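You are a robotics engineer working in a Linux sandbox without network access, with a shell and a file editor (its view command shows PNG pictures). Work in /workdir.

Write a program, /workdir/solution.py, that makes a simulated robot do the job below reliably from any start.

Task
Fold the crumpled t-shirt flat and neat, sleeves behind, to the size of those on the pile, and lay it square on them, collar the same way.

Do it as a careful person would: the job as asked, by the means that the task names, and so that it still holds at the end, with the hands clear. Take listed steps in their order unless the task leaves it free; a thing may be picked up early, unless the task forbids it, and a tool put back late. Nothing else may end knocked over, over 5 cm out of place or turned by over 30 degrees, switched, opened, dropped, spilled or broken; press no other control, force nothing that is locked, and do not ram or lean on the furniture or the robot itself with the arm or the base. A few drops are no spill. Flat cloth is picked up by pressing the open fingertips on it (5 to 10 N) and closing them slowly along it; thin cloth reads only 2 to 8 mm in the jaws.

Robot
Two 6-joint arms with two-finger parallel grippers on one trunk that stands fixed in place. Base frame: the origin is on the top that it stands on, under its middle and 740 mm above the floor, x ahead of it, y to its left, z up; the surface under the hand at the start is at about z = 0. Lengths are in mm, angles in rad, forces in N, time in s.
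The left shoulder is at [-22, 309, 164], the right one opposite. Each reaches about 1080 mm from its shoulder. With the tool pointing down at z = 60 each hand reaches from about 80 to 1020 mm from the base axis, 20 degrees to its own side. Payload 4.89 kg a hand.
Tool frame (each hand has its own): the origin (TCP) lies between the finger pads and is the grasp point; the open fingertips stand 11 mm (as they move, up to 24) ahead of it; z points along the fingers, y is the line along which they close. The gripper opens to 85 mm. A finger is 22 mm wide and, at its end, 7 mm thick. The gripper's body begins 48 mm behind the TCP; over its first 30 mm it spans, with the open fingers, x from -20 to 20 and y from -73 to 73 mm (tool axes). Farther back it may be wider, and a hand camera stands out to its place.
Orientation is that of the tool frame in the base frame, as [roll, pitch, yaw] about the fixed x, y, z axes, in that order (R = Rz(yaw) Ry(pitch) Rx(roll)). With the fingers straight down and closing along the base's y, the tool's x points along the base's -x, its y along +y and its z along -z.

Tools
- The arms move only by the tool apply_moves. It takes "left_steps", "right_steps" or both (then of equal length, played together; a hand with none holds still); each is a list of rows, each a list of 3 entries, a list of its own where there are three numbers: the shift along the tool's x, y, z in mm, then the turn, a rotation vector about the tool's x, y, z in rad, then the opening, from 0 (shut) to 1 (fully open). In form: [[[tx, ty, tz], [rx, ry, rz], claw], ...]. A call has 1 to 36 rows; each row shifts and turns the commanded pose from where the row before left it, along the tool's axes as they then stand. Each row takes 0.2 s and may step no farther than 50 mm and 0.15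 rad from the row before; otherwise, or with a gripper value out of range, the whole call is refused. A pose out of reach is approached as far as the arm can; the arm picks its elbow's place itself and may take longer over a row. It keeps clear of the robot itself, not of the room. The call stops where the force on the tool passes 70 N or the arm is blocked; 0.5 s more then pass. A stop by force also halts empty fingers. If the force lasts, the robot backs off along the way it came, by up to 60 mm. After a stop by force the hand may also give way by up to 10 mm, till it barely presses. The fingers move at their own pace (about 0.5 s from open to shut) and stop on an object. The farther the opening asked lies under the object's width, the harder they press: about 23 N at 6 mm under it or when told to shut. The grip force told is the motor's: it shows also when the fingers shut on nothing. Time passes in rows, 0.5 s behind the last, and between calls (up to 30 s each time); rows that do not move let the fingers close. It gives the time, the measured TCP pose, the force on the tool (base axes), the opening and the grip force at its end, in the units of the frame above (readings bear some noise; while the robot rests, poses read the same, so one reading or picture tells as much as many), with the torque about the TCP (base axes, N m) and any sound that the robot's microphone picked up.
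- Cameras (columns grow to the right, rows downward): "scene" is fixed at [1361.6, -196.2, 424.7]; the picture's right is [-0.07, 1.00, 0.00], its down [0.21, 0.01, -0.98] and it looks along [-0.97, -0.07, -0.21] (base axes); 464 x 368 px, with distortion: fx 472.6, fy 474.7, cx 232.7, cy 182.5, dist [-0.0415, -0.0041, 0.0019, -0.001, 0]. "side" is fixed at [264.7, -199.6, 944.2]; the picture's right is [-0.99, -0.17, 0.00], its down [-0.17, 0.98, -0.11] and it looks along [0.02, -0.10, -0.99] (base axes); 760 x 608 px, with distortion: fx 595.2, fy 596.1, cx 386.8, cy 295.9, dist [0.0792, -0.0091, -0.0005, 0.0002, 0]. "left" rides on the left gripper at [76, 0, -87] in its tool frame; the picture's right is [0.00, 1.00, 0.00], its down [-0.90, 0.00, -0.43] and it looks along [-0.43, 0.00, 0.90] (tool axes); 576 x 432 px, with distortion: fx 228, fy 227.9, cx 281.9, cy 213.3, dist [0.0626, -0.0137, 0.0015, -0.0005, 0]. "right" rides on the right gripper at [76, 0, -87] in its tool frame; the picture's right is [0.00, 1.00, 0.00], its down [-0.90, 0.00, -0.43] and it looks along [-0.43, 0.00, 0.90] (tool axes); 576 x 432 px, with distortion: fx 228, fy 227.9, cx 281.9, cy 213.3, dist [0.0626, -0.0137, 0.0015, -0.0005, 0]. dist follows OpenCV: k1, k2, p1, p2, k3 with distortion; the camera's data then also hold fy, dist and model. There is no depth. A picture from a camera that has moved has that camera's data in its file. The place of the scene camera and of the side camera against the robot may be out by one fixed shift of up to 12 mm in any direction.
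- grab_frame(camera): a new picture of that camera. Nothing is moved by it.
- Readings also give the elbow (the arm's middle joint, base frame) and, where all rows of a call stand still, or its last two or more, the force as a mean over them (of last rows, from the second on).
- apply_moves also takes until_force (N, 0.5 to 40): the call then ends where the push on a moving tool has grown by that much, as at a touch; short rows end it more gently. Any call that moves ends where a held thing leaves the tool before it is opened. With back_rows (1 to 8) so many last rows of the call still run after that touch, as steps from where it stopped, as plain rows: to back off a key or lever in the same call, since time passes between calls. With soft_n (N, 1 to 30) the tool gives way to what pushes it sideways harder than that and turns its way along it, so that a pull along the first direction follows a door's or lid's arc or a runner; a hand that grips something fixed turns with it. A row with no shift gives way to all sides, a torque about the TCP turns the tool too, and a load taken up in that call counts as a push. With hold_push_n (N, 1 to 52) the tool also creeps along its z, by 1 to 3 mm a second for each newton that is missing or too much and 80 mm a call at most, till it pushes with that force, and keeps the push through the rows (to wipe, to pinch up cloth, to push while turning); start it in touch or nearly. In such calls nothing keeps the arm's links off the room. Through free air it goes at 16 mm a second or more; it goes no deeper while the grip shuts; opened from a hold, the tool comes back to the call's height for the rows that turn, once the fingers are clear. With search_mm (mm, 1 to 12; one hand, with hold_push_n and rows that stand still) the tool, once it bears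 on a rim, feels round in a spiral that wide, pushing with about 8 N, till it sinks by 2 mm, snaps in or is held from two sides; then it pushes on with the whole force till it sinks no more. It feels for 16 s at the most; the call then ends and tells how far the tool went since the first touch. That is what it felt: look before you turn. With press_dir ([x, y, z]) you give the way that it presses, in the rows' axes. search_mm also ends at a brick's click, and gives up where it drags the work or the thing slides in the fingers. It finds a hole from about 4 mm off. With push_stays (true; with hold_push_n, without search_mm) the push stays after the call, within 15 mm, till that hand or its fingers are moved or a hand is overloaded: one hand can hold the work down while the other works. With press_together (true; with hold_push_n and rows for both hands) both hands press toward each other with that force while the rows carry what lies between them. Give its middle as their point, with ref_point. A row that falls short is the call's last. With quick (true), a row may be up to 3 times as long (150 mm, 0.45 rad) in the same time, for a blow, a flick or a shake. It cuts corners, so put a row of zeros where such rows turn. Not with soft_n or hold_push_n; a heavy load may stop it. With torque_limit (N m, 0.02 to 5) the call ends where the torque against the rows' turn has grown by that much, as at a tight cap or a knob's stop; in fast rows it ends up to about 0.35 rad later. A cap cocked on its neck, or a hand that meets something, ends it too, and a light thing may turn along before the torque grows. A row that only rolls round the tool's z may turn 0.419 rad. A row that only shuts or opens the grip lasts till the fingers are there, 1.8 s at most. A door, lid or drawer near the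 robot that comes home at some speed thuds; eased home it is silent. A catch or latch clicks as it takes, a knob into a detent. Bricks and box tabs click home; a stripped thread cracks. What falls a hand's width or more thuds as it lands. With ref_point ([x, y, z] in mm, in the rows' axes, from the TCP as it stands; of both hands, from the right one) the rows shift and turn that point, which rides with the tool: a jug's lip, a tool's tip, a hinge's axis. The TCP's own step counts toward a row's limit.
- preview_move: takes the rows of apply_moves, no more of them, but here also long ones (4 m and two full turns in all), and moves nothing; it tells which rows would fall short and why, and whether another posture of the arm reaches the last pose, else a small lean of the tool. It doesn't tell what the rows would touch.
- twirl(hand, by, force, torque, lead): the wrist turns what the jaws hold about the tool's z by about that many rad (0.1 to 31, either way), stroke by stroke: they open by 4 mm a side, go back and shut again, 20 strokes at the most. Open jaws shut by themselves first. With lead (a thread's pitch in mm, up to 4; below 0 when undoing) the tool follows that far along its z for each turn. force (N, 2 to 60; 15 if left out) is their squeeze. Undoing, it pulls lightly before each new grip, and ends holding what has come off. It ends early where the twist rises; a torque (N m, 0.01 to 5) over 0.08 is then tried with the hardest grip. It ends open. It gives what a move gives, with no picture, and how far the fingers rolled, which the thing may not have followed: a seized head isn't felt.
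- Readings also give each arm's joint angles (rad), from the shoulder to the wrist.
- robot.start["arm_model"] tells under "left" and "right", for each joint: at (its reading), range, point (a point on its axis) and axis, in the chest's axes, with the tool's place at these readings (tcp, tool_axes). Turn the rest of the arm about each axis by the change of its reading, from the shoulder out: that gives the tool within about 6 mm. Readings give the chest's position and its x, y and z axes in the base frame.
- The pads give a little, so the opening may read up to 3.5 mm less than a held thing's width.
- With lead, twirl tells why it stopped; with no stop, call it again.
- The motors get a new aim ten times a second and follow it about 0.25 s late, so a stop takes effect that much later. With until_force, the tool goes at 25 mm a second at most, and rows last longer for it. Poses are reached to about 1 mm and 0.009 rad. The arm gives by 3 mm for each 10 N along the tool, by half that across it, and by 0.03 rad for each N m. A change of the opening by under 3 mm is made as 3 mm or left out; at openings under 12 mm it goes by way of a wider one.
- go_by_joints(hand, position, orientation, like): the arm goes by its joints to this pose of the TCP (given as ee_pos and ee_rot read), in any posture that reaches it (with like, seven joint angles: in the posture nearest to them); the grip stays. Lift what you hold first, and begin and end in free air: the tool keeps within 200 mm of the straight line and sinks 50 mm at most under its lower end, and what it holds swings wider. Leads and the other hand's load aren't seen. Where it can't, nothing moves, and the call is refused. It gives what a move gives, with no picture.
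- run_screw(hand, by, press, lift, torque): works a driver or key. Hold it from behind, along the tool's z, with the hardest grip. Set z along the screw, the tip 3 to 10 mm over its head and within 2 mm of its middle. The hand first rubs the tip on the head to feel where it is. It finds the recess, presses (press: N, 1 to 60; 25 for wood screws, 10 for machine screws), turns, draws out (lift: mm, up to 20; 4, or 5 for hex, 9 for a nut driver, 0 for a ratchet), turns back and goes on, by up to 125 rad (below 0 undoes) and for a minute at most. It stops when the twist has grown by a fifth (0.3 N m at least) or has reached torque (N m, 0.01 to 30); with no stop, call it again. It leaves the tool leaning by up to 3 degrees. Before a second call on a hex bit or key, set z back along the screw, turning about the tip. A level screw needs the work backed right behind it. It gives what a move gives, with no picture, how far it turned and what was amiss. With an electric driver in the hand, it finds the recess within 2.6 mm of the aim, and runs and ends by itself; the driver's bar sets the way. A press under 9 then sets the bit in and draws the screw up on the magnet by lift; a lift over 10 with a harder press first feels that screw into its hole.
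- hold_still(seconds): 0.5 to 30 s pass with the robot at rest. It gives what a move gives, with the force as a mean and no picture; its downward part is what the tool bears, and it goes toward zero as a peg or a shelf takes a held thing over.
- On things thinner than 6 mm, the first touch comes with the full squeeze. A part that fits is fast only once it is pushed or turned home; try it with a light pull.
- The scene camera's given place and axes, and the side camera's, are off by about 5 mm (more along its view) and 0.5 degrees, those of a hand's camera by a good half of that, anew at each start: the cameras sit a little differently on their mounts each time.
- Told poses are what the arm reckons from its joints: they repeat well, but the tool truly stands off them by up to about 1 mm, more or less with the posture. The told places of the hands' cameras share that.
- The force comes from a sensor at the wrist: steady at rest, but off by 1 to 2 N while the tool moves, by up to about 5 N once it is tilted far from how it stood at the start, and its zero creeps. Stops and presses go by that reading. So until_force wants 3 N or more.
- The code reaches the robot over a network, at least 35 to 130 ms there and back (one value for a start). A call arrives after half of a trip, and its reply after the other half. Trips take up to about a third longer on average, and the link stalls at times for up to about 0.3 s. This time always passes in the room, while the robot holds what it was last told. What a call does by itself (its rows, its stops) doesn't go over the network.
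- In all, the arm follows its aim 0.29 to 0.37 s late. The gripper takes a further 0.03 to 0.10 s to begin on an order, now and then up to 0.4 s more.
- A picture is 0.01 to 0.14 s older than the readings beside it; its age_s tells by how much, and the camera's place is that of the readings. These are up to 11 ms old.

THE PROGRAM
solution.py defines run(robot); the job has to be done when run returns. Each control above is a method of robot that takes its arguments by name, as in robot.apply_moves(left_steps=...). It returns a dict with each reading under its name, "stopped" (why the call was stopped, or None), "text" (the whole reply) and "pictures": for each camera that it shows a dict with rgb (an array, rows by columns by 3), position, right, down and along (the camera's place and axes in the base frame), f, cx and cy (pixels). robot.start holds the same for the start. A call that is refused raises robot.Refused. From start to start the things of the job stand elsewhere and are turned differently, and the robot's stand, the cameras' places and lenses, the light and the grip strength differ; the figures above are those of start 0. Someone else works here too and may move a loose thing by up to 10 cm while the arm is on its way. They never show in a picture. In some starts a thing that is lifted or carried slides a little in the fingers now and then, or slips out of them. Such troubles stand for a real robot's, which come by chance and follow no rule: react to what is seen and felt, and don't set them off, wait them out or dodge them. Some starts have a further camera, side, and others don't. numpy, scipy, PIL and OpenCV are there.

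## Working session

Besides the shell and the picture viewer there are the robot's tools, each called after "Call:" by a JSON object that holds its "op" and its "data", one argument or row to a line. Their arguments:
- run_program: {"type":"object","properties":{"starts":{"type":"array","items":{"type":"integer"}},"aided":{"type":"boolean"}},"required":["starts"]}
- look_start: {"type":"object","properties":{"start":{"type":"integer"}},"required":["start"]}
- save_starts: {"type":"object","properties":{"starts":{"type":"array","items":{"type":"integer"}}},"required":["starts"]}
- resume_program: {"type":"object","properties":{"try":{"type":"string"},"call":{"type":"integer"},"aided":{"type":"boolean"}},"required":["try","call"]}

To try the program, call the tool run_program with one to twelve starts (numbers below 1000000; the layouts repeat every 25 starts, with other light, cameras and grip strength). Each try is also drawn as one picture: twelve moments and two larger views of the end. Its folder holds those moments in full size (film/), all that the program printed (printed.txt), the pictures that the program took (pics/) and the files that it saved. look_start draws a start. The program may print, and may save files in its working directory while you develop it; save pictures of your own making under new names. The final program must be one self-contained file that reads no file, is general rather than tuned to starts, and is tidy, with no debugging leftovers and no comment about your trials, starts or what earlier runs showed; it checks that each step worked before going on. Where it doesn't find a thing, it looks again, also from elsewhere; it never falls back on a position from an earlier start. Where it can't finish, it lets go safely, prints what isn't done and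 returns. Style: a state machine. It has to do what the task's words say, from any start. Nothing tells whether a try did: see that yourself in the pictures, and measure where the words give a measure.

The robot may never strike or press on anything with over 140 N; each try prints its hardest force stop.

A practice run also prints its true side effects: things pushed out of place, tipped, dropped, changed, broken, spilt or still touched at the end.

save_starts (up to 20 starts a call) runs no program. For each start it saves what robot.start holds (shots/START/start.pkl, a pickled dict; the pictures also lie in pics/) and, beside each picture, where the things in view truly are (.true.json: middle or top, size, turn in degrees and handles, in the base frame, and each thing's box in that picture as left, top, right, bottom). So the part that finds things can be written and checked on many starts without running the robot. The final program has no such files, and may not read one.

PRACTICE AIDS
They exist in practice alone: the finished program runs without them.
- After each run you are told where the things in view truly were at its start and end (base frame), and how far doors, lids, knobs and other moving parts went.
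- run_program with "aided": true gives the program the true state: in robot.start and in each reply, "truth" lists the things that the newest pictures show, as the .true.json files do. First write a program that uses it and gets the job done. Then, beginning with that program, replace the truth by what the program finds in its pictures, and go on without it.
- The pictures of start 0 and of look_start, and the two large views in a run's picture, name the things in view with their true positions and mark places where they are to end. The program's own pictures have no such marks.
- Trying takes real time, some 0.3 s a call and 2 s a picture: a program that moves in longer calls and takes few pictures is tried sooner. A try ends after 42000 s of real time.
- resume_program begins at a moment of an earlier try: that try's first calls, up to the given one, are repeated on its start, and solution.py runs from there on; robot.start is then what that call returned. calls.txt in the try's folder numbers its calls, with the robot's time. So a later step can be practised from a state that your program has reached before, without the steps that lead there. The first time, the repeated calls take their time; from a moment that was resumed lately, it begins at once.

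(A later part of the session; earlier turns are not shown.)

```bash
cd /workdir; ls; wc -l src/*.py; cat src/job.py
```

```text
build.py
pics
runs
shots
solution.py
src
start0
tools
view
    59 src/base0.py
   361 src/core.py
   298 src/core_old.py
   107 src/dev.py
    16 src/e1.py
    25 src/e10.py
    47 src/e11.py
    34 src/e2.py
    18 src/e3.py
   104 src/e4.py
    22 src/e5.py
    25 src/e6.py
    24 src/e7.py
    35 src/e8.py
    23 src/e9.py
   532 src/job.py
   476 src/job_N1.py
   444 src/job_P.py
   439 src/job_P2.py
   465 src/job_T.py
   471 src/job_V1.py
   461 src/job_X.py
   482 src/job_Y.py
   497 src/job_Z.py
   328 src/see.py
   299 src/see_N1.py
   253 src/see_V1.py
   298 src/see_Y.py
   281 src/see_Z.py
  1205 src/solution_019.py
  1375 src/solution_023.py
  9504 total


# ---------------------------------------------------------------- the job

class GiveUp(Exception):
    """The job cannot be finished."""


class Job:
    """A state machine: each state does one step, checks it and returns the next state.

    The shirt is hung from two grips and dragged in over the table's edge, each time by better grips: two far-apart
    tips, the shoulders, the hem, and last the line of the cross fold, which leaves it doubled with the chest on top.
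    Then it is hung from the line of one side fold and laid on the pile to and fro, so that both sides go under."""
    LOOKOUT = {"left": (300, -80, 560), "right": (330, -580, 560)}
    ASIDE = {"left": (420, 300, 450), "right": (430, -620, 330)}
    ROPE = {"left": [(440, -200, 860), (430, -145, 760), (330, 70, 510), (315, 80, 420)],
            "right": [(440, -150, 860), (430, -200, 760), (405, -480, 490), (405, -500, 420)]}
    BY_ROPE = {"left": (380, -60, 500), "right": (380, -470, 500)}
    OPENING, WIDE_OPENING, PRESS = 0.42, 0.66, 7.0
    TWO_LAYERS, FOUR_LAYERS = 2.55, 4.6
    EDGE_IN, SIDE_IN, IN_JAWS, EXPOSURE = 21.0, 19.0, 8.0, 17.0
    # The fingertips' way over the pile: (across it, from its middle away from the work place; above its top).
    TO_AND_FRO = ((-314, 545, 0), (-274, 452, 0), (-94, 302, 0.1), (86, 262, 0.5), (201, 257, 0.7), (186, 217, 0.7), (96, 200, 0.6),
                  (11, 115, 0.5), (-54, 58, 0.5), (-116, 22, 0.5))
    PACE = 34
    MOST_STEPS, MOST_TIME = 80, 780.0

    def __init__(self, robot):
        self.rig = Rig(robot)
        self.left, self.right = self.rig["left"], self.rig["right"]
        self.edge = self.pile_patch = self.pile = self.pile_top = None
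        self.sight = self.lay = self.doubled = None
        self.poses = self.span = self.drop = self.held = self.hem = self.line = self.grip_depths = None
        self.missed = []

    def run(self, state=None):
        state = state or self.find_pile
        for _ in range(self.MOST_STEPS):
            try:
                state = state()
            except Stopped:
                state = self.recover
            if state is None:
                return
        raise GiveUp("it took too many attempts")

    # ---- looking

    def go(self, places, yaw=0.0):
        """Lifts empty hands and takes them to places, by a way round where they would meet."""
        paths = {}
        for hand, place in places.items():
            arm = self.rig[hand]
            here, goal = arm.pose[:3], arm.at(place[:3], place[3] if len(place) > 3 else yaw)
            clear = np.r_[here[:2] + 0.3 * (goal[:2] - here[:2]), max(here[2], min(goal[2], 200))]
            back = here - 36 * arm.turn[:, 2]
            paths[hand] = [np.r_[back, arm.pose[3:]], arm.at(back + 45 * UP, prefer=arm.pose[4:]), arm.at(clear), goal] if here[2] < 180 else [goal]
        plans = [paths]
        if len(paths) == 2:
            first = {hand: path[:-2] for hand, path in paths.items()}
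            wide = {hand: first[hand] + [self.outward(hand), path[-1]] for hand, path in paths.items()}
            plans += [wide] + [{**paths, hand: wide[hand]} for hand in HANDS]
            plans += [{**wide, hand: (first[hand] or [self.rig[hand].pose]) * 2 + paths[hand]} for hand in HANDS]
        self.rig.move(self.roomiest(plans), pace=95)

    def outward(self, hand):
        arm = self.rig[hand]
        return arm.at([max(arm.pose[0], 380), arm.pose[1] + 90 * arm.side, max(arm.pose[2], 200)])

    def roomiest(self, plans):
        rooms = []
        for plan in plans:
            rooms.append(self.rig.room(plan))
            if rooms[-1] > 35:
                break
        return plans[int(np.argmax(rooms))]

    def views(self, places):
        self.go(places)
        return [self.rig.picture(hand) for hand in places]

    def folded_patches(self, plan):
        """The blue patches that look like a folded shirt, the squarest first."""
        found = []
        for patch in patches(plan.blue & (plan.xy[..., 0] < self.edge + 25), 60000):
            lengths = cv2.minAreaRect(rim(patch))[1]
            found.append((patch.sum() / (lengths[0] * lengths[1]), max(lengths) / min(lengths), patch))
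        return [patch for fill, aspect, patch in sorted(found, key=lambda f: -f[0]) if fill > 0.86 and aspect < 1.7]

    def see_shirt(self, views, z, between=(-math.inf, math.inf)):
        """What lies on the table beside the pile, taken to be at some height."""
        plan = Plan(views, z)
        was = plan.xy[self.pile_patch > 0].mean(0)
        for patch in self.folded_patches(plan):
            if dist(plan.xy[patch > 0].mean(0), was) < 150 and abs(patch.sum() / self.pile_patch.sum() - 1) < 0.12:
                self.pile_patch = patch
        beyond = plan.xy[..., 0] - self.edge
        on_table = (beyond < -16) | ((beyond < 6) & ((plan.blue > 0) | (plan.colour[..., 1] > 0.78)))
        known = plan.seen & on_table & (cv2.dilate(self.pile_patch, disc(6)) == 0)
        known &= (plan.xy[..., 1] > between[0]) & (plan.xy[..., 1] < between[1])
        found = patches(plan.blue & known, 3000)
        self.sight = Sight(plan, found[0], known.astype(np.uint8)) if found else None
        return self.sight is not None and len(self.sight.border) > 20

    def measure_pile(self):
        """Feels for the pile's height and takes its outline from above."""
        middle = Plan([]).xy[self.pile_patch > 0].mean(0)
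        if self.pile_top is None:
            spot = middle + [40, -30]
            self.go({"left": [*spot, 130]})
            try:
                self.rig.move({"left": [self.left.at([*spot, 100]), self.left.at([*spot, 20])]}, pace=[48, 10], until_force=3.0)
            except Stopped:
                pass
            self.pile_top = self.left.position[2] - 11
        plan = Plan(self.views({"left": [middle[0] + 20, middle[1] - 20, 530]}), 0.4 * self.pile_top)
        found = [patch for patch in self.folded_patches(plan) if dist(plan.xy[patch > 0].mean(0), middle) < 150]
        if found:
            self.pile = Packet(Sight(plan, found[0], plan.seen.astype(np.uint8)))
        return bool(found)

    def beside_pile(self, gap):
        """The y that lies so far from the pile's near side."""
        return self.pile.middle[1] - self.pile.width / 2 - gap

    # ---- handling

    def pinch_pose(self, hand, place, yaw):
        return self.rig[hand].at([*place, 30.0], yaw, along=direction(yaw))

    def tip_pose(self, hand, place, inward):
        pose = self.pinch_pose(hand, place, wrap(inward + 1.0, math.pi) - 1.0)
        return pose if self.rig[hand].can_roll(pose) else self.pinch_pose(hand, place, pose[3] + math.pi * -np.sign(pose[3]))

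    def poses_across(self, places):
        """Pinches for the left and the right hand that raise one ridge between two places."""
        return {hand: self.pinch_pose(hand, place, heading(places[1] - places[0])) for hand, place in zip(HANDS, places)}

    def approach(self, poses):
        """The ways down to some poses: straight, or in low from farther out where the arms would meet."""
        def ways(entry, lift):
            return {hand: [self.rig[hand].at(entry(pose), pose[3], prefer=pose[4:]), pose + [0, 0, lift, 0, 0, 0], pose]
                    for hand, pose in poses.items()}
        return self.roomiest([ways(lambda pose: pose[:3] + [0, 0, 130], 24), ways(lambda pose: [max(pose[0], 340), pose[1], 110], 50),
                              ways(lambda pose: pose[:3] + [90, 60, 100], 40)])

    def pinch(self, poses, least=TWO_LAYERS, opening=OPENING, nudge=None):
        """Presses the open fingertips on the cloth and shuts them along it; again, further in, where they catch too little."""
        hands = list(poses)
        self.rig.move(self.approach(poses), pace=[95, 55, 12], opening=opening)
        for attempt in range(3):
            if attempt:
                opening += 0.06
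                paths = {}
                for hand in hands:
                    pose = self.rig[hand].pose
                    place = pose[:2] + nudge[hand] if nudge else self.sight.inward(pose[:2], self.sight.depth(pose[:2])[0] + 6)[0]
                    deeper = np.r_[place, pose[2:]]
                    paths[hand] = [end + [0, 0, lift, 0, 0, 0] for end, lift in ((pose, 1), (pose, 2), (pose, 25), (deeper, 25), (deeper, 3))]
                self.rig.move(paths, pace=25, opening=opening)
            self.rig.fingers(hands, [opening] * 3 + [*np.linspace(opening, 0, round(opening / 0.09) + 1)], hold_push_n=self.PRESS + attempt)
            hands = [hand for hand in hands if self.rig[hand].width < least]
            if not hands:
                break
        missed = [pose for hand, pose in poses.items() if not self.rig[hand].holding]
        self.missed = self.missed + missed if missed else []
        if missed:
            self.let_go(poses)
        return not missed

    def let_go(self, hands=HANDS):
        self.watch()
        self.rig.fingers(hands, [self.OPENING])

    def watch(self):
        pass

    def sweep(self, pairs, pace):
        self.rig.move(dict(zip(HANDS, zip(*pairs))), pace=pace)

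    def abreast(self, x, y, z):
        """Poses for hands that hold the shirt along the table's edge, by the place midway between their fingertips."""
        poses = [arm.tips_at(np.array([x, y + arm.side * self.span / 2, z]), -QUARTER, along=(1, 0)) for arm in (self.left, self.right)]
        return [pose + [0, 0, 12 * abs(math.sin(pose[4])), 0, 0, 0] for pose in poses]

    def lane(self):
        """The place (x, y) for laying the shirt down as far in and to the left as the pile and the right arm's base allow."""
        left = min(60, self.beside_pile(60))
        by_base = self.right.base[0] + math.sqrt(max(125 ** 2 - (left - self.span - self.right.base[1]) ** 2, 0))
        return max(self.edge - 390, by_base), left - self.span / 2

    def hang(self, x, y, z):
        """Lifts the shirt by both hands."""
        hung = self.abreast(x, y, z)
        rise = [arm.at([*(0.75 * arm.pose[:2] + 0.25 * pose[:2]), max(arm.pose[2], 260)], 0.75 * arm.pose[3] - 0.25 * QUARTER)
                for arm, pose in zip((self.left, self.right), hung)]
        self.sweep([rise, hung], 75)

    def hang_taut(self, y, z, steps, most):
        """Lifts the shirt, draws the hands apart over the table until it is taut, and takes it out beyond the edge."""
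        self.hang(self.edge - 110, y, z)
        for _ in range(8):
            tension = (self.right.force - self.left.force)[1] / 2
            if tension < 11 and (tension > 3.0 or self.span > most - 5):
                break
            self.span += -30 if tension >= 11 else min(np.interp(tension, [1.0, 2.6], steps), most - self.span)
            self.sweep([self.abreast(self.edge - 110, y, z)], 48)
        self.sweep([self.abreast(self.edge + 65, y, z)], 48)

    def drag_in(self, x, y, z):
        """Lowers the hanging shirt beside the table and drags it in over the edge, to lie flat behind the hands."""
        way = (self.edge + 85, z - 80), (self.edge + 65, 44), (x + 90, 18), (x + 20, 12), (x, 11)
        self.sweep([self.abreast(ahead, y, height) for ahead, height in way], [70, 70, 50, 24, 10])

    # ---- choosing grips

    def can_pinch(self, hand, pose):
        """Whether a hand reaches a place on the table with both fingertips level, and has not missed there."""
        lean = pose[4:]
        return (pose[0] < self.edge - 18 and dist(pose, (0, 0)) > 170 and (pose[1] > -400 if hand == "left" else pose[1] < 160)
                and np.linalg.norm(lean) < 0.62 and abs(lean @ direction(pose[3] + QUARTER)) < 0.1
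                and self.rig[hand].can_roll(pose) and all(dist(pose, place) > 35 for place in self.missed))

    def choose_pair(self, pair, yaws):
        """Whether the left and the right hand can take two grips at once, so that the shirt ends face up."""
        if pair[0].point[0] * self.lay.right_side < 0 or pair[0].place[1] < pair[1].place[1] + 100:
            return False
        self.poses = {}
        for hand, grip, yaw in zip(HANDS, pair, yaws):
            poses = (self.pinch_pose(hand, grip.place, yaw + turn) for turn in (0, 0.35, -0.35, 0.7, -0.7, 1.05, -1.05))
            self.poses[hand] = next((pose for pose in poses if self.can_pinch(hand, pose)), None)
        return all(pose is not None for pose in self.poses.values()) and self.rig.room(self.approach(self.poses)) > 25

    def choose_corners(self):
        """Picks a pinch in each corner of the hem, if both lie open."""
        tips = [self.lay.hem_corner(side) for side in (1, -1)]
        if not all(tips) or not -80 < dist(tips[0].place, tips[1].place) - 2 * Outline.HALF < 25:
            return False
        tips.sort(key=lambda tip: -tip.place[1])
        pair = [tip._replace(place=np.minimum(self.sight.inward(tip.place, 18)[0], (self.edge - 20, math.inf))) for tip in tips]
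        if any(self.lay.exposure(grip.place, grip.half) < self.EXPOSURE or self.sight.depth(grip.place)[0] < 9 for grip in pair):
            return False
        along = tips[1].place - tips[0].place
        self.hem = Frame(tips[0].place, along[::-1] * [1, -1])
        return self.choose_pair(pair, [heading(along) - 0.7, heading(along) + 0.7])

    def choose_shoulders(self):
        """Picks a pinch on each shoulder or sleeve, as evenly and as near to the sleeves' seams as they lie open."""
        lay = self.lay
        points = [(side * u, Outline.top(u) + depth) for side in (1, -1) for depth in (23, 48) for u in (175, 205, 230, 260, 300, 330)]
        grips = [grip for grip in [*map(lay.grip, points), *lay.end_grips()] if grip and grip.point[1] < 300 and grip.place[0] < self.edge - 18]
        pairs = [sorted((one, other), key=lambda grip: -grip.place[1]) for one in grips for other in grips
                 if one.point[0] > 150 and other.point[0] < -150]
        for pair in sorted(pairs, key=lambda pair: sum(grip.cost + 0.2 * abs(abs(grip.point[0]) - 215) for grip in pair))[:20]:
            ridges = [lay.way(grip, (1, 0.4 * np.sign(grip.point[0]))) for grip in pair]
            if self.choose_pair(pair, wrap(np.array(ridges) + QUARTER, math.pi) - QUARTER):
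                self.span = dist(pair[0].point, pair[1].point) - 25
                self.drop = Outline.LENGTH - (pair[0].point[1] + pair[1].point[1]) / 2
                return True
        return False

    def choose_side(self):
        """Picks a pinch on a hip or else on a sleeve: on the wearer's right for the left hand, or the other way round."""
        for u, v in ((213, 530), (213, 480), (213, 575), (305, 235), (325, 190), (280, 265), (270, 160)):
            for grip in filter(None, (self.lay.grip((side * u, v)) for side in (1, -1))):
                to_left = grip.point[0] * self.lay.right_side or grip.place[1] - self.sight.middle[1]
                if self.choose_pinch("left" if to_left > 0 else "right", grip.place, self.lay.way(grip, (1, 0))):
                    return True
        return False

    def choose_pinch(self, hand, place, ridge):
        poses = (self.tip_pose(hand, place, ridge + turn) for turn in (0, 0.5, -0.5, 1.0, -1.0))
        self.poses = {hand: next((pose for pose in poses if self.can_pinch(hand, pose)), None)}
        return self.poses[hand] is not None

    def choose_tip(self, worth):
        """Picks the place of the cloth's rim that is worth most."""
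        for hand in HANDS[::-1]:
            for place in self.sight.rim[np.argsort(-worth)][::12]:
                if self.choose_pinch(hand, *self.sight.inward(place, 26)):
                    return
        raise GiveUp("the shirt lies out of reach")

    # ---- states: from a heap to a flat shirt

    def find_pile(self):
        for places in (self.LOOKOUT, {"left": (380, 200, 560), "right": (330, -760, 560)}):
            plan = Plan(self.views(places), 0.0)
            self.edge = plan.front_edge()
            found = self.folded_patches(plan)
            if found:
                self.pile_patch = found[0]
                break
        else:
            raise GiveUp("the pile was not found")
        if plan.xy[self.pile_patch > 0].mean(0)[1] < 100 or self.edge > 640:
            raise GiveUp("the pile or the table's free edge lies where both hands cannot work")
        return self.survey if self.measure_pile() else self.find_pile

    def survey(self):
        """Looks at the shirt and picks the best grips that lie open."""
        if self.rig.time > self.MOST_TIME:
            raise GiveUp("it took too long")
        held, self.held, self.lay = self.held, None, None
        if not (self.see_shirt(self.views(self.LOOKOUT), 4.0 if held is not None else 15.0)
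                or self.see_shirt(self.views({"left": (200, 0, 560), "right": (250, -780, 560)}), 15.0)):
            raise GiveUp("the shirt is not on the table")
        rim, off = self.sight.rim, self.sight.rim - self.sight.middle
        worth = np.linalg.norm(off, axis=1) + 150 * (off[:, 1] > 0)
        if held is not None:
            self.lay = Lay(self.sight, held)
            worth = np.linalg.norm(rim[:, None] - held, axis=2).min(1)
            if self.lay.misfit < 0.5:
                if self.choose_corners():
                    return self.take_corners
                if self.choose_shoulders():
                    return self.take_shoulders
                if self.choose_side():
                    return self.draw_out
        self.choose_tip(worth)
        return self.draw_out

    def draw_out(self):
        """Takes the shirt by one hand."""
        (hand, pose), = self.poses.items()
        aside = {"left": self.ASIDE["left"], "right": np.minimum(self.ASIDE["right"], [math.inf, pose[1] - 420, math.inf])}
        self.go({**aside, hand: [*pose[:2], 300]}, pose[3] / 2)
        return self.lay_rope if self.pinch(self.poses, 2.0) else self.survey

    def holder(self):
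        """The hand that holds the shirt, and the other."""
        return (self.left, self.right) if self.left.holding else (self.right, self.left)

    def lay_rope(self):
        """Hangs the shirt from one hand and lowers its tail, the part farthest from the grip, on the table."""
        arm, other = self.holder()
        high, *way = self.ROPE[arm.name]
        aside = other.at(self.ASIDE[other.name])
        self.rig.move({arm.name: [arm.at([*(arm.pose[:2] + high[:2]) / 2, max(arm.pose[2], 380)]), arm.at(high, -QUARTER)],
                       other.name: [aside]}, pace=80)
        self.rig.move({arm.name: [arm.at(place) for place in way], other.name: [aside, other.at(self.BY_ROPE[other.name], 0.0)]}, pace=60)
        return self.take_tail

    def take_tail(self):
        """Pinches that tail with the other hand."""
        arm, other = self.holder()
        head = arm.pose
        if not self.see_shirt([self.rig.picture(other.name)], 10.0, sorted(head[1] + other.side * np.array([20, 700]))):
            self.let_go()
            return self.survey
        sight = self.sight
        place, inward = sight.inward(sight.rim[np.argmax(np.linalg.norm(sight.rim - head[:2], axis=1))], 17)
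        if not self.pinch({other.name: self.tip_pose(other.name, np.minimum(place, (self.edge - 18, math.inf)), inward)}, 2.0):
            return self.recover
        self.span = min(dist(place, head) + head[2] - 100, 660)
        return self.spread

    def spread(self):
        """Pulls the shirt taut between those two grips and lays it on the table, folded once along that line."""
        self.hang_taut(-300, 545, (48, 22), 800)
        self.drag_in(*self.lane(), 545)
        self.put_down()
        return self.survey

    def put_down(self):
        self.held = np.array([self.left.tips[:2], self.right.tips[:2]])
        self.let_go()

    def look_again(self):
        """After a missed pinch the shirt still lies as it was laid."""
        self.held = self.lay.crease.world(self.lay.held)
        return self.survey

    def take_corners(self):
        """Pinches the hem's corners where they stick out."""
        return self.lay_by_hem if self.pinch(self.poses) else self.look_again()

    def take_shoulders(self):
        """Pinches both shoulders."""
        return self.show_hem if self.pinch(self.poses) else self.look_again()

    def show_hem(self):
        """Hangs the shirt by its shoulders, draws it in until the hem is seen on the table, and puts its top down short of it."""
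        self.hang_taut(-300, self.drop + 20, (36, 16), 740)
        x, y = self.lane()
        z = math.sqrt(max(self.drop ** 2 - (self.edge - x) ** 2, 250 ** 2)) - 40
        way = (self.edge + 85, self.drop - 60), (self.edge + 60, 200), (self.edge - 220, 170), (x, z)
        self.sweep([self.abreast(ahead, y, height) for ahead, height in way], [70, 70, 52, 40])
        while z < self.drop and self.hangs_over(y):
            z += 40
            self.sweep([self.abreast(x, y, z)], 40)
        self.sweep([self.abreast(x, y, 60)], 50)
        self.let_go()
        return self.take_hem

    def hangs_over(self, y):
        plan = Plan([self.rig.picture(hand) for hand in HANDS])
        at_edge = (np.abs(plan.xy[..., 0] - (self.edge - 25)) < 6) & (np.abs(plan.xy[..., 1] - y) < 260)
        return (at_edge & (plan.blue > 0)).sum() > 20

    def take_hem(self):
        """Checks that the hem lies open and pinches its two corners."""
        y = self.lane()[1]
        if not self.see_shirt(self.views({"left": (400, y + 200, 470), "right": (400, y - 200, 470)}), 2.0):
            return self.survey
        end = End(self.sight, math.pi, 60)
        self.hem = end.frame
        places = self.hem.world([(self.EDGE_IN, way * (end.width / 2 - self.SIDE_IN)) for way in (1, -1)])
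        if not end.is_whole() or self.sight.depth(places).min() < 9 or places[:, 0].max() > self.edge - 18:
            return self.survey
        if self.pinch(self.poses_across(places)):
            return self.lay_by_hem
        return self.take_hem if len(self.missed) < 3 else self.survey

    def lay_by_hem(self):
        """Lays the shirt flat and face up, the hem nearest; its top stays hanging over the edge."""
        y = self.beside_pile(275)
        self.grip_depths = self.hem.local([self.left.pose[:2], self.right.pose[:2]])[:, 0]
        self.span = dist(self.left.pose, self.right.pose) + 4
        self.hang_taut(y, 680, (18, 10), 2 * Outline.HALF)
        self.drag_in(self.edge - 400, y, 680)
        return self.take_waist

    # ---- states: folding

    def take_waist(self):
        """Pinches both sides on the line of the cross fold: hand by hand, so that the shirt cannot slide off."""
        hem = [arm.tips[:2] - [depth + self.IN_JAWS, 0] for arm, depth in zip((self.left, self.right), self.grip_depths)]
        line = Frame(np.mean(hem, axis=0) + [Outline.LENGTH - self.pile.length, 0], np.subtract(*hem)[::-1] * [1, -1])
        self.let_go(["left"])
        seen = self.see_shirt(self.views({"left": (320, line.origin[1] + 60, 520)}), 2.0)
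        self.sides = minus, plus = sides(self.sight, line, -70, 10) if seen else (math.nan, math.nan)
        if not abs(minus - plus - 2 * Outline.HALF) < End.SLACK:
            return self.recover
        poses = self.poses_across(line.world([(0, plus + self.SIDE_IN), (0, minus - self.SIDE_IN)]))
        if not self.pinch({"left": poses["left"]}, nudge={"left": (0, -5)}):
            return self.recover
        self.let_go(["right"])
        self.go({"right": [*poses["right"][:2], 160]}, poses["right"][3])
        if not self.pinch({"right": poses["right"]}, nudge={"right": (0, 5)}):
            return self.recover
        self.span = dist(self.left.pose, self.right.pose) + 10
        return self.fold_across

    def fold_across(self):
        """Hangs the shirt from that line and lays it down doubled, the hem's half underneath."""
        y = self.beside_pile(400)
        self.hang(self.edge + 65, y, 430)
        self.drag_in(self.edge - 372, y, 430)
        self.put_down()
        return self.take_side

    def take_side(self):
        """Checks the doubled shirt, and pinches both its halves at the two ends of its left side's line of fold."""
        y = self.beside_pile(400)
        self.go({"left": self.ASIDE["left"], "right": (400, y - 220, 500)})
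        self.measure_pile()
        self.go({"left": (315, y + 80, 490, -math.pi)})
        if not self.see_shirt([self.rig.picture("left")], 4.0):
            return self.survey
        self.doubled = doubled = Doubled(self.sight, self.pile.length)
        if not self.is_square(doubled):
            return self.survey
        if not self.sight.shows_print(doubled.places):
            self.held = None
            return self.survey
        across = -self.pile.width / 2 - 3
        hem_at = Outline.LENGTH - 2 * (Outline.LENGTH - doubled.length) + 8
        far, near = doubled.places([(across, max(hem_at, Outline.top(across)) + 12), (across, doubled.length)])
        inward = unit(far - near)
        near += (self.EDGE_IN - doubled.fold.frame.local(near)[0, 0]) * inward
        poses = {"left": self.pinch_pose("left", far, heading(inward) - math.pi), "right": self.pinch_pose("right", near, heading(inward))}
        if not self.pinch(poses, self.FOUR_LAYERS, self.WIDE_OPENING, {"left": -9 * inward, "right": 5 * inward}):
            return self.take_side if len(self.missed) < 3 else self.survey
        far, near = self.left.pose[:2], self.right.pose[:2]
        self.line, self.span = Frame((far + near) / 2, far - near), dist(far, near) + 6
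        self.from_fold = doubled.fold.frame.local(self.line.origin)[0, 0]
        return self.turn_about

    def is_square(self, doubled):
        return (doubled.fold.is_whole() and doubled.misfit < 5 and abs(doubled.length - self.pile.length) < 18
                and abs(doubled.skew) < 0.06 and abs(doubled.aside) < 20)

    def in_line(self, middle, turn, z, lean=0.0):
        """Poses for hands that hold the shirt along a line of some heading, the left hand ahead on it."""
        prefer = lean * direction(turn - QUARTER)
        return [arm.tips_at(np.r_[middle + arm.side * self.span / 2 * direction(turn), z], turn + roll, direction(turn + along), more * prefer)
                for arm, roll, along, more in ((self.left, -math.pi, 0.0, 1.0), (self.right, 0.0, QUARTER, 1.4))]

    def over_pile(self, across, height, lean, along=-5.0):
        """Poses for those hands by the pile: across it, from its middle away from the work place, and above its top."""
        along += (self.pile.length + self.doubled.length) / 2 - self.from_fold
        return self.in_line(self.pile.frame.world([along, -across])[0], heading(self.pile.frame.along) + math.pi, self.pile_top + height, lean)

    def turn_about(self):
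        """Hangs the shirt from that line and turns it about, so that its collar points the way of the pile's."""
        line, goal = self.line, self.over_pile(*self.TO_AND_FRO[0])
        first, last = heading(line.along), heading(self.pile.frame.along) + math.pi
        turned, high = (goal[0][:2] + goal[1][:2]) / 2, self.pile_top + self.TO_AND_FRO[0][1]
        lift = [self.in_line(line.world([0, aside])[0], first, z) for aside, z in ((20, 90), (20, 280))]
        turn = [self.in_line(line.origin + (turned - line.origin) * part, first + (last - first) * part, min(high, 280 + 1400 * part))
                for part in np.linspace(0, 1, 9)[1:]]
        self.sweep(lift + turn, [35, 55, 60, 60] + [40] * 6)
        self.watch()
        return self.stack

    def stack(self):
        """Drags the shirt's lower side on to the pile, and lays the rest back over it."""
        self.sweep([self.over_pile(*step) for step in self.TO_AND_FRO[1:]], [self.PACE] * (len(self.TO_AND_FRO) - 2) + [20])
        self.let_go()
        return self.inspect

    def inspect(self):
        middle = self.pile.middle
        self.go({"left": [middle[0] + 20, middle[1] - 20, 530], "right": [470, -150, 330, QUARTER]})
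        self.rig.picture("left")
        return None

    def recover(self):
        """After a slip, a stop or a failed step: a hand that still holds the shirt draws it out anew."""
        self.held = None
        if clearance(self.left.limbs(), self.right.limbs()) < 15:
            self.let_go()
            self.rig.move({hand: [arm.at(arm.pose[:3] + [0, 80 * arm.side, 0], prefer=arm.pose[4:])] for hand, arm in self.rig.arm.items()})
        arm, other = self.holder()
        self.let_go([other.name])
        if not arm.holding or len(self.missed) > 1:
            self.let_go()
            return self.survey
        self.go({other.name: self.ASIDE[other.name]})
        return self.lay_rope
```

```bash
cd /workdir; cat src/core.py
```

```text
import math
from collections import namedtuple

import cv2
import numpy as np
from scipy.spatial.transform import Rotation

HANDS = ("left", "right")
QUARTER = math.pi / 2
UP = np.array([0.0, 0.0, 1.0])


# ---------------------------------------------------------------- geometry

def unit(v):
    v = np.asarray(v, float)
    return v / max(np.linalg.norm(v), 1e-9)


def dist(a, b):
    return float(np.linalg.norm(np.asarray(a, float)[:2] - np.asarray(b, float)[:2]))


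def heading(v):
    return math.atan2(v[1], v[0])


def direction(angle):
    return np.array([math.cos(angle), math.sin(angle)])


def wrap(angle, period=2 * math.pi):
    return (angle + period / 2) % period - period / 2


def tool_axes(pose):
    """A pose is x, y, z, yaw and the lean (x, y) of the fingers out of straight down."""
    lean = Rotation.from_rotvec([pose[5], -pose[4], 0.0])
    return (lean * Rotation.from_euler("z", pose[3])).as_matrix() @ np.diag([-1.0, 1.0, -1.0])


def pose_of(position, axes, near_yaw):
    z = axes[:, 2]
    lean = unit(z[:2]) * math.acos(np.clip(-z[2], -1, 1))
    upright = Rotation.from_rotvec([-lean[1], lean[0], 0.0]).as_matrix() @ axes
    yaw = near_yaw + wrap(heading(-upright[:, 0]) - near_yaw)
    return np.r_[position, yaw, lean]


def clearance(limbs, others):
    """The smallest gap between two sets of capsules."""
    (a, ra), (b, rb) = ((np.concatenate([np.linspace(p, q, 9) for p, q, _ in group]),
                         np.repeat([radius for _, _, radius in group], 9)) for group in (limbs, others))
    return float((np.linalg.norm(a[:, None] - b, axis=2) - ra[:, None] - rb).min())


# ---------------------------------------------------------------- the robot

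class Stopped(Exception):
    """A move ended early: the cloth slipped out, or an arm met something."""


class Arm:
    """The build of one arm, its readings, and the pose and opening that it was last told."""
    UPPER, FORE, LINK, OFFSET, WRIST, FINGER = 425.0, 392.0, 100.0, 133.0, 242.0, 26.0
    NEAREST, SPAN, BACK = 280.0, 790.0, -160.0
    LEANS = np.array([(x, y) for x in range(-36, 37) for y in range(-36, 37) if math.hypot(x, y) <= 36]) * 0.04

    def __init__(self, name, start):
        self.name = name
        self.base = np.array(start["arm_model"][name]["point"][0]) + start["chest position"]
        self.side = np.sign(self.base[1])
        self.opening, self.holding = 1.0, False
        self.read(start)
        self.pose = pose_of(self.position, self.turn, 0.0)

    def read(self, reply):
        self.position = np.array(reply[self.name + "_ee_pos"], float)
        self.turn = Rotation.from_euler("xyz", reply[self.name + "_ee_rot"]).as_matrix()
        self.force = np.array(reply[self.name + "_contact_force"], float)
        self.width = reply[self.name + "_width"]

    def plane(self, wrist):
        """The heading of the arm's plane, and how far along it a wrist place lies."""
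        x, y = wrist[..., 0] - self.base[0], wrist[..., 1] - self.base[1]
        radius = np.maximum(np.hypot(x, y), self.OFFSET + 1)
        return np.arctan2(y, x) + self.side * np.arcsin(self.OFFSET / radius), np.sqrt(radius ** 2 - self.OFFSET ** 2)

    def rise(self, far, high):
        """The upper arm's slope that brings the forearm's end so far out and up."""
        span = np.hypot(far, high)
        bend = (self.UPPER ** 2 + span ** 2 - self.FORE ** 2) / (2 * self.UPPER * span)
        return np.arctan2(high, far) + np.arccos(np.clip(bend, -1, 1))

    def limbs(self, pose=None):
        """The arm as capsules (end, end, radius), as it stands or at a pose."""
        tcp, (x, y, z) = (self.position, self.turn.T) if pose is None else (pose[:3], tool_axes(pose).T)
        base, wrist = self.base, tcp - self.WRIST * z
        ahead = np.r_[direction(self.plane(wrist)[0]), 0]
        out = self.side * np.cross(ahead, UP)
        link = self.side * unit(np.cross(out, z))
        knee = wrist - self.OFFSET * out - self.LINK * link
        rise = self.rise((knee - base) @ ahead, knee[2] - base[2])
        elbow = base + self.UPPER * (math.cos(rise) * ahead + math.sin(rise) * UP)
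        return [(base * [1, 1, 0], base + 20 * UP, 78), (base, base + 163 * out, 68),
                (base + 138 * out, elbow + 138 * out, 60), (elbow + 163 * out, elbow + 7 * out, 68),
                (elbow + 7 * out, knee + 7 * out, 50), (knee - 13 * out, knee + self.OFFSET * out, 52),
                (wrist - 120 * link, wrist, 52), (wrist - 25 * z, tcp - 90 * z, 52),
                (tcp - 90 * z + 76 * x, tcp - 90 * z, 30), (tcp - 60 * z - 45 * y, tcp - 60 * z + 45 * y, 32),
                (tcp - 60 * z, tcp + 10 * z, 15 + self.width / 2)]

    def reaches(self, place, leans, slack=0.0):
        """For each lean of the tool, whether the arm gets to the place clear of its own base."""
        angle = np.maximum(np.linalg.norm(leans, axis=-1), 1e-6)
        z = np.stack([leans[..., 0] * np.sin(angle) / angle, leans[..., 1] * np.sin(angle) / angle, -np.cos(angle)], -1)
        wrist = np.asarray(place, float) - self.WRIST * z
        plane, far = self.plane(wrist)
        ahead = z[..., 0] * np.cos(plane) + z[..., 1] * np.sin(plane)
        outward = np.arctan2(ahead, -z[..., 2])
        knee = far - self.LINK * np.cos(outward), wrist[..., 2] - self.base[2] - self.LINK * np.sin(outward)
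        elbow = self.base[0] + self.UPPER * np.cos(self.rise(*knee)) * np.cos(plane) + np.minimum(163 * self.side * np.sin(plane), -25)
        nearest = self.NEAREST - np.interp(place[2], [300, 600], [0, 90])
        return ((np.hypot(far, self.OFFSET) > nearest - slack) & (np.hypot(*knee) < self.SPAN + slack)
                & (elbow > self.BACK - slack) & (np.hypot(ahead, z[..., 2]) > 0.45))

    def lean_for(self, place, along=None, prefer=(0.0, 0.0), slack=0.0):
        """The lean nearest to the preferred one, best along a given line, that reaches a place."""
        prefer = np.asarray(prefer, float)
        if self.reaches(place, prefer, slack):
            return prefer
        leans = self.LEANS[self.reaches(place, self.LEANS, slack)]
        if not len(leans):
            return unit(np.asarray(place[:2]) - self.base[:2]) * 1.2
        cost = np.linalg.norm(leans - prefer, axis=1)
        if along is not None:
            cost += 2.5 * np.abs((leans - prefer) @ [-along[1], along[0]])
        return leans[np.argmin(cost)]

    def at(self, place, yaw=None, along=None, prefer=(0.0, 0.0)):
        return np.r_[place, self.pose[3] if yaw is None else yaw, self.lean_for(place, along, prefer)]

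    def tips_at(self, place, yaw, along=None, prefer=(0.0, 0.0)):
        """The pose that puts the shut fingertips at a place."""
        pose = self.at(place + self.FINGER * UP, yaw, along, prefer)
        pose[:3] = place - self.FINGER * tool_axes(pose)[:, 2]
        return pose

    @property
    def tips(self):
        return self.position + self.FINGER * self.turn[:, 2]

    def can_roll(self, pose):
        return abs(self.plane(pose[:3] - self.WRIST * tool_axes(pose)[:, 2])[0] - pose[3]) < 2.85

    def way(self, begin, end, count):
        """Evenly spaced poses from one to another, leaning where the straight way is out of reach."""
        poses = np.linspace(begin, end, count + 1)
        knots = np.linspace(begin, end, 7)
        if not all(self.reaches(knot[:3], knot[4:], 15.0) for knot in knots[1:-1]):
            for knot in knots[1:-1]:
                knot[4:] = self.lean_for(knot[:3], prefer=knot[4:], slack=5.0)
            for axis in (4, 5):
                poses[:, axis] = np.interp(np.linspace(0, 6, count + 1), range(7), knots[:, axis])
        return poses


class Rig:
    """Both arms: straight moves, the fingers and the hands' cameras."""

    def __init__(self, robot):
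        self.robot, self.time = robot, 0.0
        self.arm = {hand: Arm(hand, robot.start) for hand in HANDS}

    def __getitem__(self, hand):
        return self.arm[hand]

    def play(self, rows, **options):
        """Runs one call; returns why it failed, if it did."""
        holders = [arm for arm in self.arm.values() if arm.holding and arm.opening == 0]
        reply = self.robot.apply_moves(**{hand + "_steps": r for hand, r in rows.items()}, **options)
        self.time = reply["time"]
        for arm in self.arm.values():
            arm.read(reply)
            arm.holding = arm.opening == 0 and arm.width > 1.15
        return reply["stopped"] or (None if all(arm.holding for arm in holders) else "the cloth slipped out")

    def resync(self, hands, always=False):
        for hand in hands:
            arm = self.arm[hand]
            if Rotation.from_matrix(arm.turn.T @ tool_axes(arm.pose)).magnitude() > 0.06:
                arm.pose = pose_of(arm.position, arm.turn, arm.pose[3])
            elif always or np.linalg.norm(arm.position - arm.pose[:3]) > 9:
                arm.pose = np.r_[arm.position, arm.pose[3:]]

    def tracks(self, paths, paces):
        """The poses of each row, the hands keeping step from one pose of their paths to the next."""
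        track = {hand: [self.arm[hand].pose] for hand in paths}
        most = 0.27 if max(paces) > 50 else 0.12
        for k, pace in enumerate(paces):
            ends = {hand: np.asarray(path[min(k, len(path) - 1)], float) for hand, path in paths.items()}
            least = max(np.linalg.norm((end - track[hand][-1])[:3]) / pace for hand, end in ends.items())
            for count in range(max(math.ceil(least), 1), 99):
                legs = {hand: self.arm[hand].way(track[hand][-1], end, count) for hand, end in ends.items()}
                steps = np.concatenate([np.diff(leg, axis=0) for leg in legs.values()])
                if np.hypot(steps[:, 3], np.linalg.norm(steps[:, 4:], axis=1)).max() < most:
                    break
            for hand, leg in legs.items():
                track[hand] += list(leg[1:])
        return track

    def room(self, paths):
        """The least gap between the two arms on their way through these poses."""
        track = self.tracks(paths, [60.0] * max(len(path) for path in paths.values()))
        count = len(next(iter(track.values())))
        limbs = [[arm.limbs(pose) for pose in track[hand][1:]] if hand in track else [arm.limbs()] * (count - 1)
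                 for hand, arm in self.arm.items()]
        return min(map(clearance, *limbs))

    def move(self, paths, pace=48.0, opening=None, **options):
        """Moves the hands together through their poses, at so many mm a row."""
        paces = np.broadcast_to(pace, max(len(path) for path in paths.values()))
        track, rows = self.tracks(paths, paces), {}
        for hand, poses in track.items():
            if opening is not None:
                self.arm[hand].opening = opening
            axes = [tool_axes(pose) for pose in poses]
            rows[hand] = [[(axes[i].T @ (poses[i + 1] - poses[i])[:3]).tolist(),
                           Rotation.from_matrix(axes[i].T @ axes[i + 1]).as_rotvec().tolist(), self.arm[hand].opening]
                          for i in range(len(poses) - 1)]
        if max(paces) > 50:
            options["quick"] = True
        for first in range(0, len(next(iter(rows.values()))), 36):
            stopped = self.play({hand: r[first:first + 36] for hand, r in rows.items()}, **options)
            for hand in paths:
                arm, poses = self.arm[hand], track[hand][first:first + 37]
                arm.pose = min(poses, key=lambda p: np.linalg.norm(p[:3] - arm.position)) if stopped else poses[-1]
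            self.resync(paths, always=bool(stopped))
            if stopped:
                raise Stopped(stopped)

    def fingers(self, hands, openings, **options):
        for hand in hands:
            self.arm[hand].opening = openings[-1]
        rows = [[[0, 0, 0], [0, 0, 0], float(opening)] for opening in openings]
        self.play({hand: rows for hand in hands}, **options)
        self.resync(hands, always=bool(options))

    def picture(self, camera):
        return View(self.robot.grab_frame(camera=camera)["pictures"][camera], camera, self.arm)


# ---------------------------------------------------------------- pictures

class View:
    """One picture of a hand's camera, with what of it is hidden by the robot."""

    def __init__(self, picture, camera, arms):
        self.rgb = np.asarray(picture["rgb"])
        self.place = np.array(picture["position"], float)
        self.axes = np.array([picture[k] for k in ("right", "down", "along")], float)
        self.focal = np.array([picture["f"], picture.get("fy", picture["f"])], float)
        self.centre = np.array([picture["cx"], picture["cy"]], float)
        self.lens = list(picture.get("dist", [0.0] * 5))
        self.clear = np.ones(self.rgb.shape[:2], np.uint8)
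        for hand, arm in arms.items():
            self.hide(arm.limbs()[:5] if hand == camera else arm.limbs())
        tips = arms[camera].position + 27 * arms[camera].turn[:, 2] + 14 * arms[camera].turn[:, 0]
        self.clear[int(self.project(tips)[1]):] = 0

    def hide(self, limbs):
        circle = np.array([direction(a) for a in np.linspace(0, 2 * math.pi, 12, endpoint=False)])
        for a, b, radius in limbs:
            for ball in np.linspace(a, b, int(np.linalg.norm(b - a) / 25) + 2):
                ray = ball - self.place
                far = np.linalg.norm(ray)
                if far < 1.1 * radius:
                    continue
                side = unit(np.cross(ray, self.axes[0] + 0.01))
                ring = ball + circle @ [side, np.cross(unit(ray), side)] * radius / math.sqrt(1 - (radius / far) ** 2)
                u, v, ok = self.project(ring)
                if ok.sum() >= 3:
                    cv2.fillConvexPoly(self.clear, cv2.convexHull(np.c_[u, v][ok].astype(np.int32)), 0)

    def project(self, points):
        local = (np.asarray(points, np.float32) - self.place.astype(np.float32)) @ self.axes.T.astype(np.float32)
        depth = np.maximum(local[..., 2], 1.0)
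        x, y = local[..., 0] / depth, local[..., 1] / depth
        r2 = np.minimum(x * x + y * y, 4.0)
        k1, k2, p1, p2, k3 = self.lens
        gain = 1 + r2 * (k1 + r2 * (k2 + r2 * k3))
        u = (x * gain + 2 * p1 * x * y + p2 * (r2 + 2 * x * x)) * float(self.focal[0]) + float(self.centre[0])
        v = (y * gain + 2 * p2 * x * y + p1 * (r2 + 2 * y * y)) * float(self.focal[1]) + float(self.centre[1])
        return u, v, (local[..., 2] > 1) & (x * x + y * y < 36)


class Plan:
    """Pictures laid together as seen from straight above, at one height; colours are relative to the table's."""
    LOW, HIGH, CELL, WORK = np.array([-100.0, -1020.0]), (800.0, 620.0), 2.0, 530.0

    def __init__(self, views, z=4.0):
        xs, ys = (np.arange(a, b, self.CELL, dtype=np.float32) for a, b in zip(self.LOW, self.HIGH))
        grid = np.stack(np.broadcast_arrays(xs[:, None], ys[None, :], np.float32(z)), -1)
        self.xy = grid[..., :2]
        best = np.zeros(grid.shape[:2], np.float32)
        self.colour = np.zeros(grid.shape, np.float32)
        for view in views:
            u, v, ok = view.project(grid)
            u, v = np.where(ok, u, -9).astype(np.float32), v.astype(np.float32)
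            seen = cv2.remap(view.clear, u, v, cv2.INTER_NEAREST) > 0
            seen &= (u > 2) & (v > 2) & (u < view.rgb.shape[1] - 3) & (v < view.rgb.shape[0] - 3)
            near = seen & (grid[..., 0] < self.WORK)
            if near.sum() < 500:
                continue
            colour = cv2.remap(cv2.GaussianBlur(view.rgb.astype(np.float32), (0, 0), 0.6) + 6, u, v, cv2.INTER_LINEAR)
            samples = colour[near][::7]
            colour /= np.median(samples[samples.sum(1) >= np.percentile(samples.sum(1), 75)], axis=0)
            ray = grid - view.place.astype(np.float32)
            worth = seen * np.abs(ray[..., 2]) * 1e6 / np.einsum("ijk,ijk->ij", ray, ray) ** 1.5
            better = worth > best
            best[better], self.colour[better] = worth[better], colour[better]
        self.seen = best > 0
        self.tint = np.log((self.colour[..., 2] + 1e-3) / (self.colour[..., 0] + 1e-3))
        self.blue = cv2.morphologyEx((self.tint > 0.5).astype(np.uint8), cv2.MORPH_OPEN, disc(1))

    def places(self, pixels):
        return self.LOW + np.asarray(pixels, float).reshape(-1, 2)[:, ::-1] * self.CELL

    def pixels(self, places):
        return np.round((np.asarray(places, float).reshape(-1, 2) - self.LOW)[:, ::-1] / self.CELL).astype(np.int32)

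    def sample(self, image, places):
        columns, rows = np.clip(self.pixels(places), 0, np.array(image.shape[1::-1]) - 1).T
        return image[rows, columns]

    def front_edge(self):
        """How far ahead the table ends: where the ground darkens most, in the median over its width."""
        light, ground = self.colour[..., 1], self.seen & (cv2.dilate(self.blue, disc(4)) == 0) & (self.xy[..., 0] > 300)
        fall = np.where(ground[:-6] & ground[6:], light[:-6] - light[6:], 0)
        columns = fall.max(0) > 0.15
        return float(np.median(self.xy[fall.argmax(0)[columns] + 3, 0, 0])) if columns.any() else math.inf


def disc(radius):
    return cv2.getStructuringElement(cv2.MORPH_ELLIPSE, (2 * radius + 1, 2 * radius + 1))


def signed_distance(inside):
    """The distance to a mask's border in cells, below zero within it."""
    within, without = (cv2.distanceTransform(m.astype(np.uint8), cv2.DIST_L2, 5) for m in (inside > 0, inside == 0))
    return np.where(inside > 0, 0.5 - within, without - 0.5).astype(np.float32)


def patches(mask, least):
    """The mask's connected parts with their holes filled, the largest first."""
    contours = cv2.findContours(mask.astype(np.uint8), cv2.RETR_EXTERNAL, cv2.CHAIN_APPROX_NONE)[0]
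    contours = sorted((c for c in contours if cv2.contourArea(c) * Plan.CELL ** 2 > least), key=cv2.contourArea)
    return [cv2.fillPoly(np.zeros(mask.shape, np.uint8), [c], 1) for c in contours[::-1]]


def rim(mask):
    return max(cv2.findContours(mask, cv2.RETR_EXTERNAL, cv2.CHAIN_APPROX_NONE)[0], key=len)[:, 0]
```

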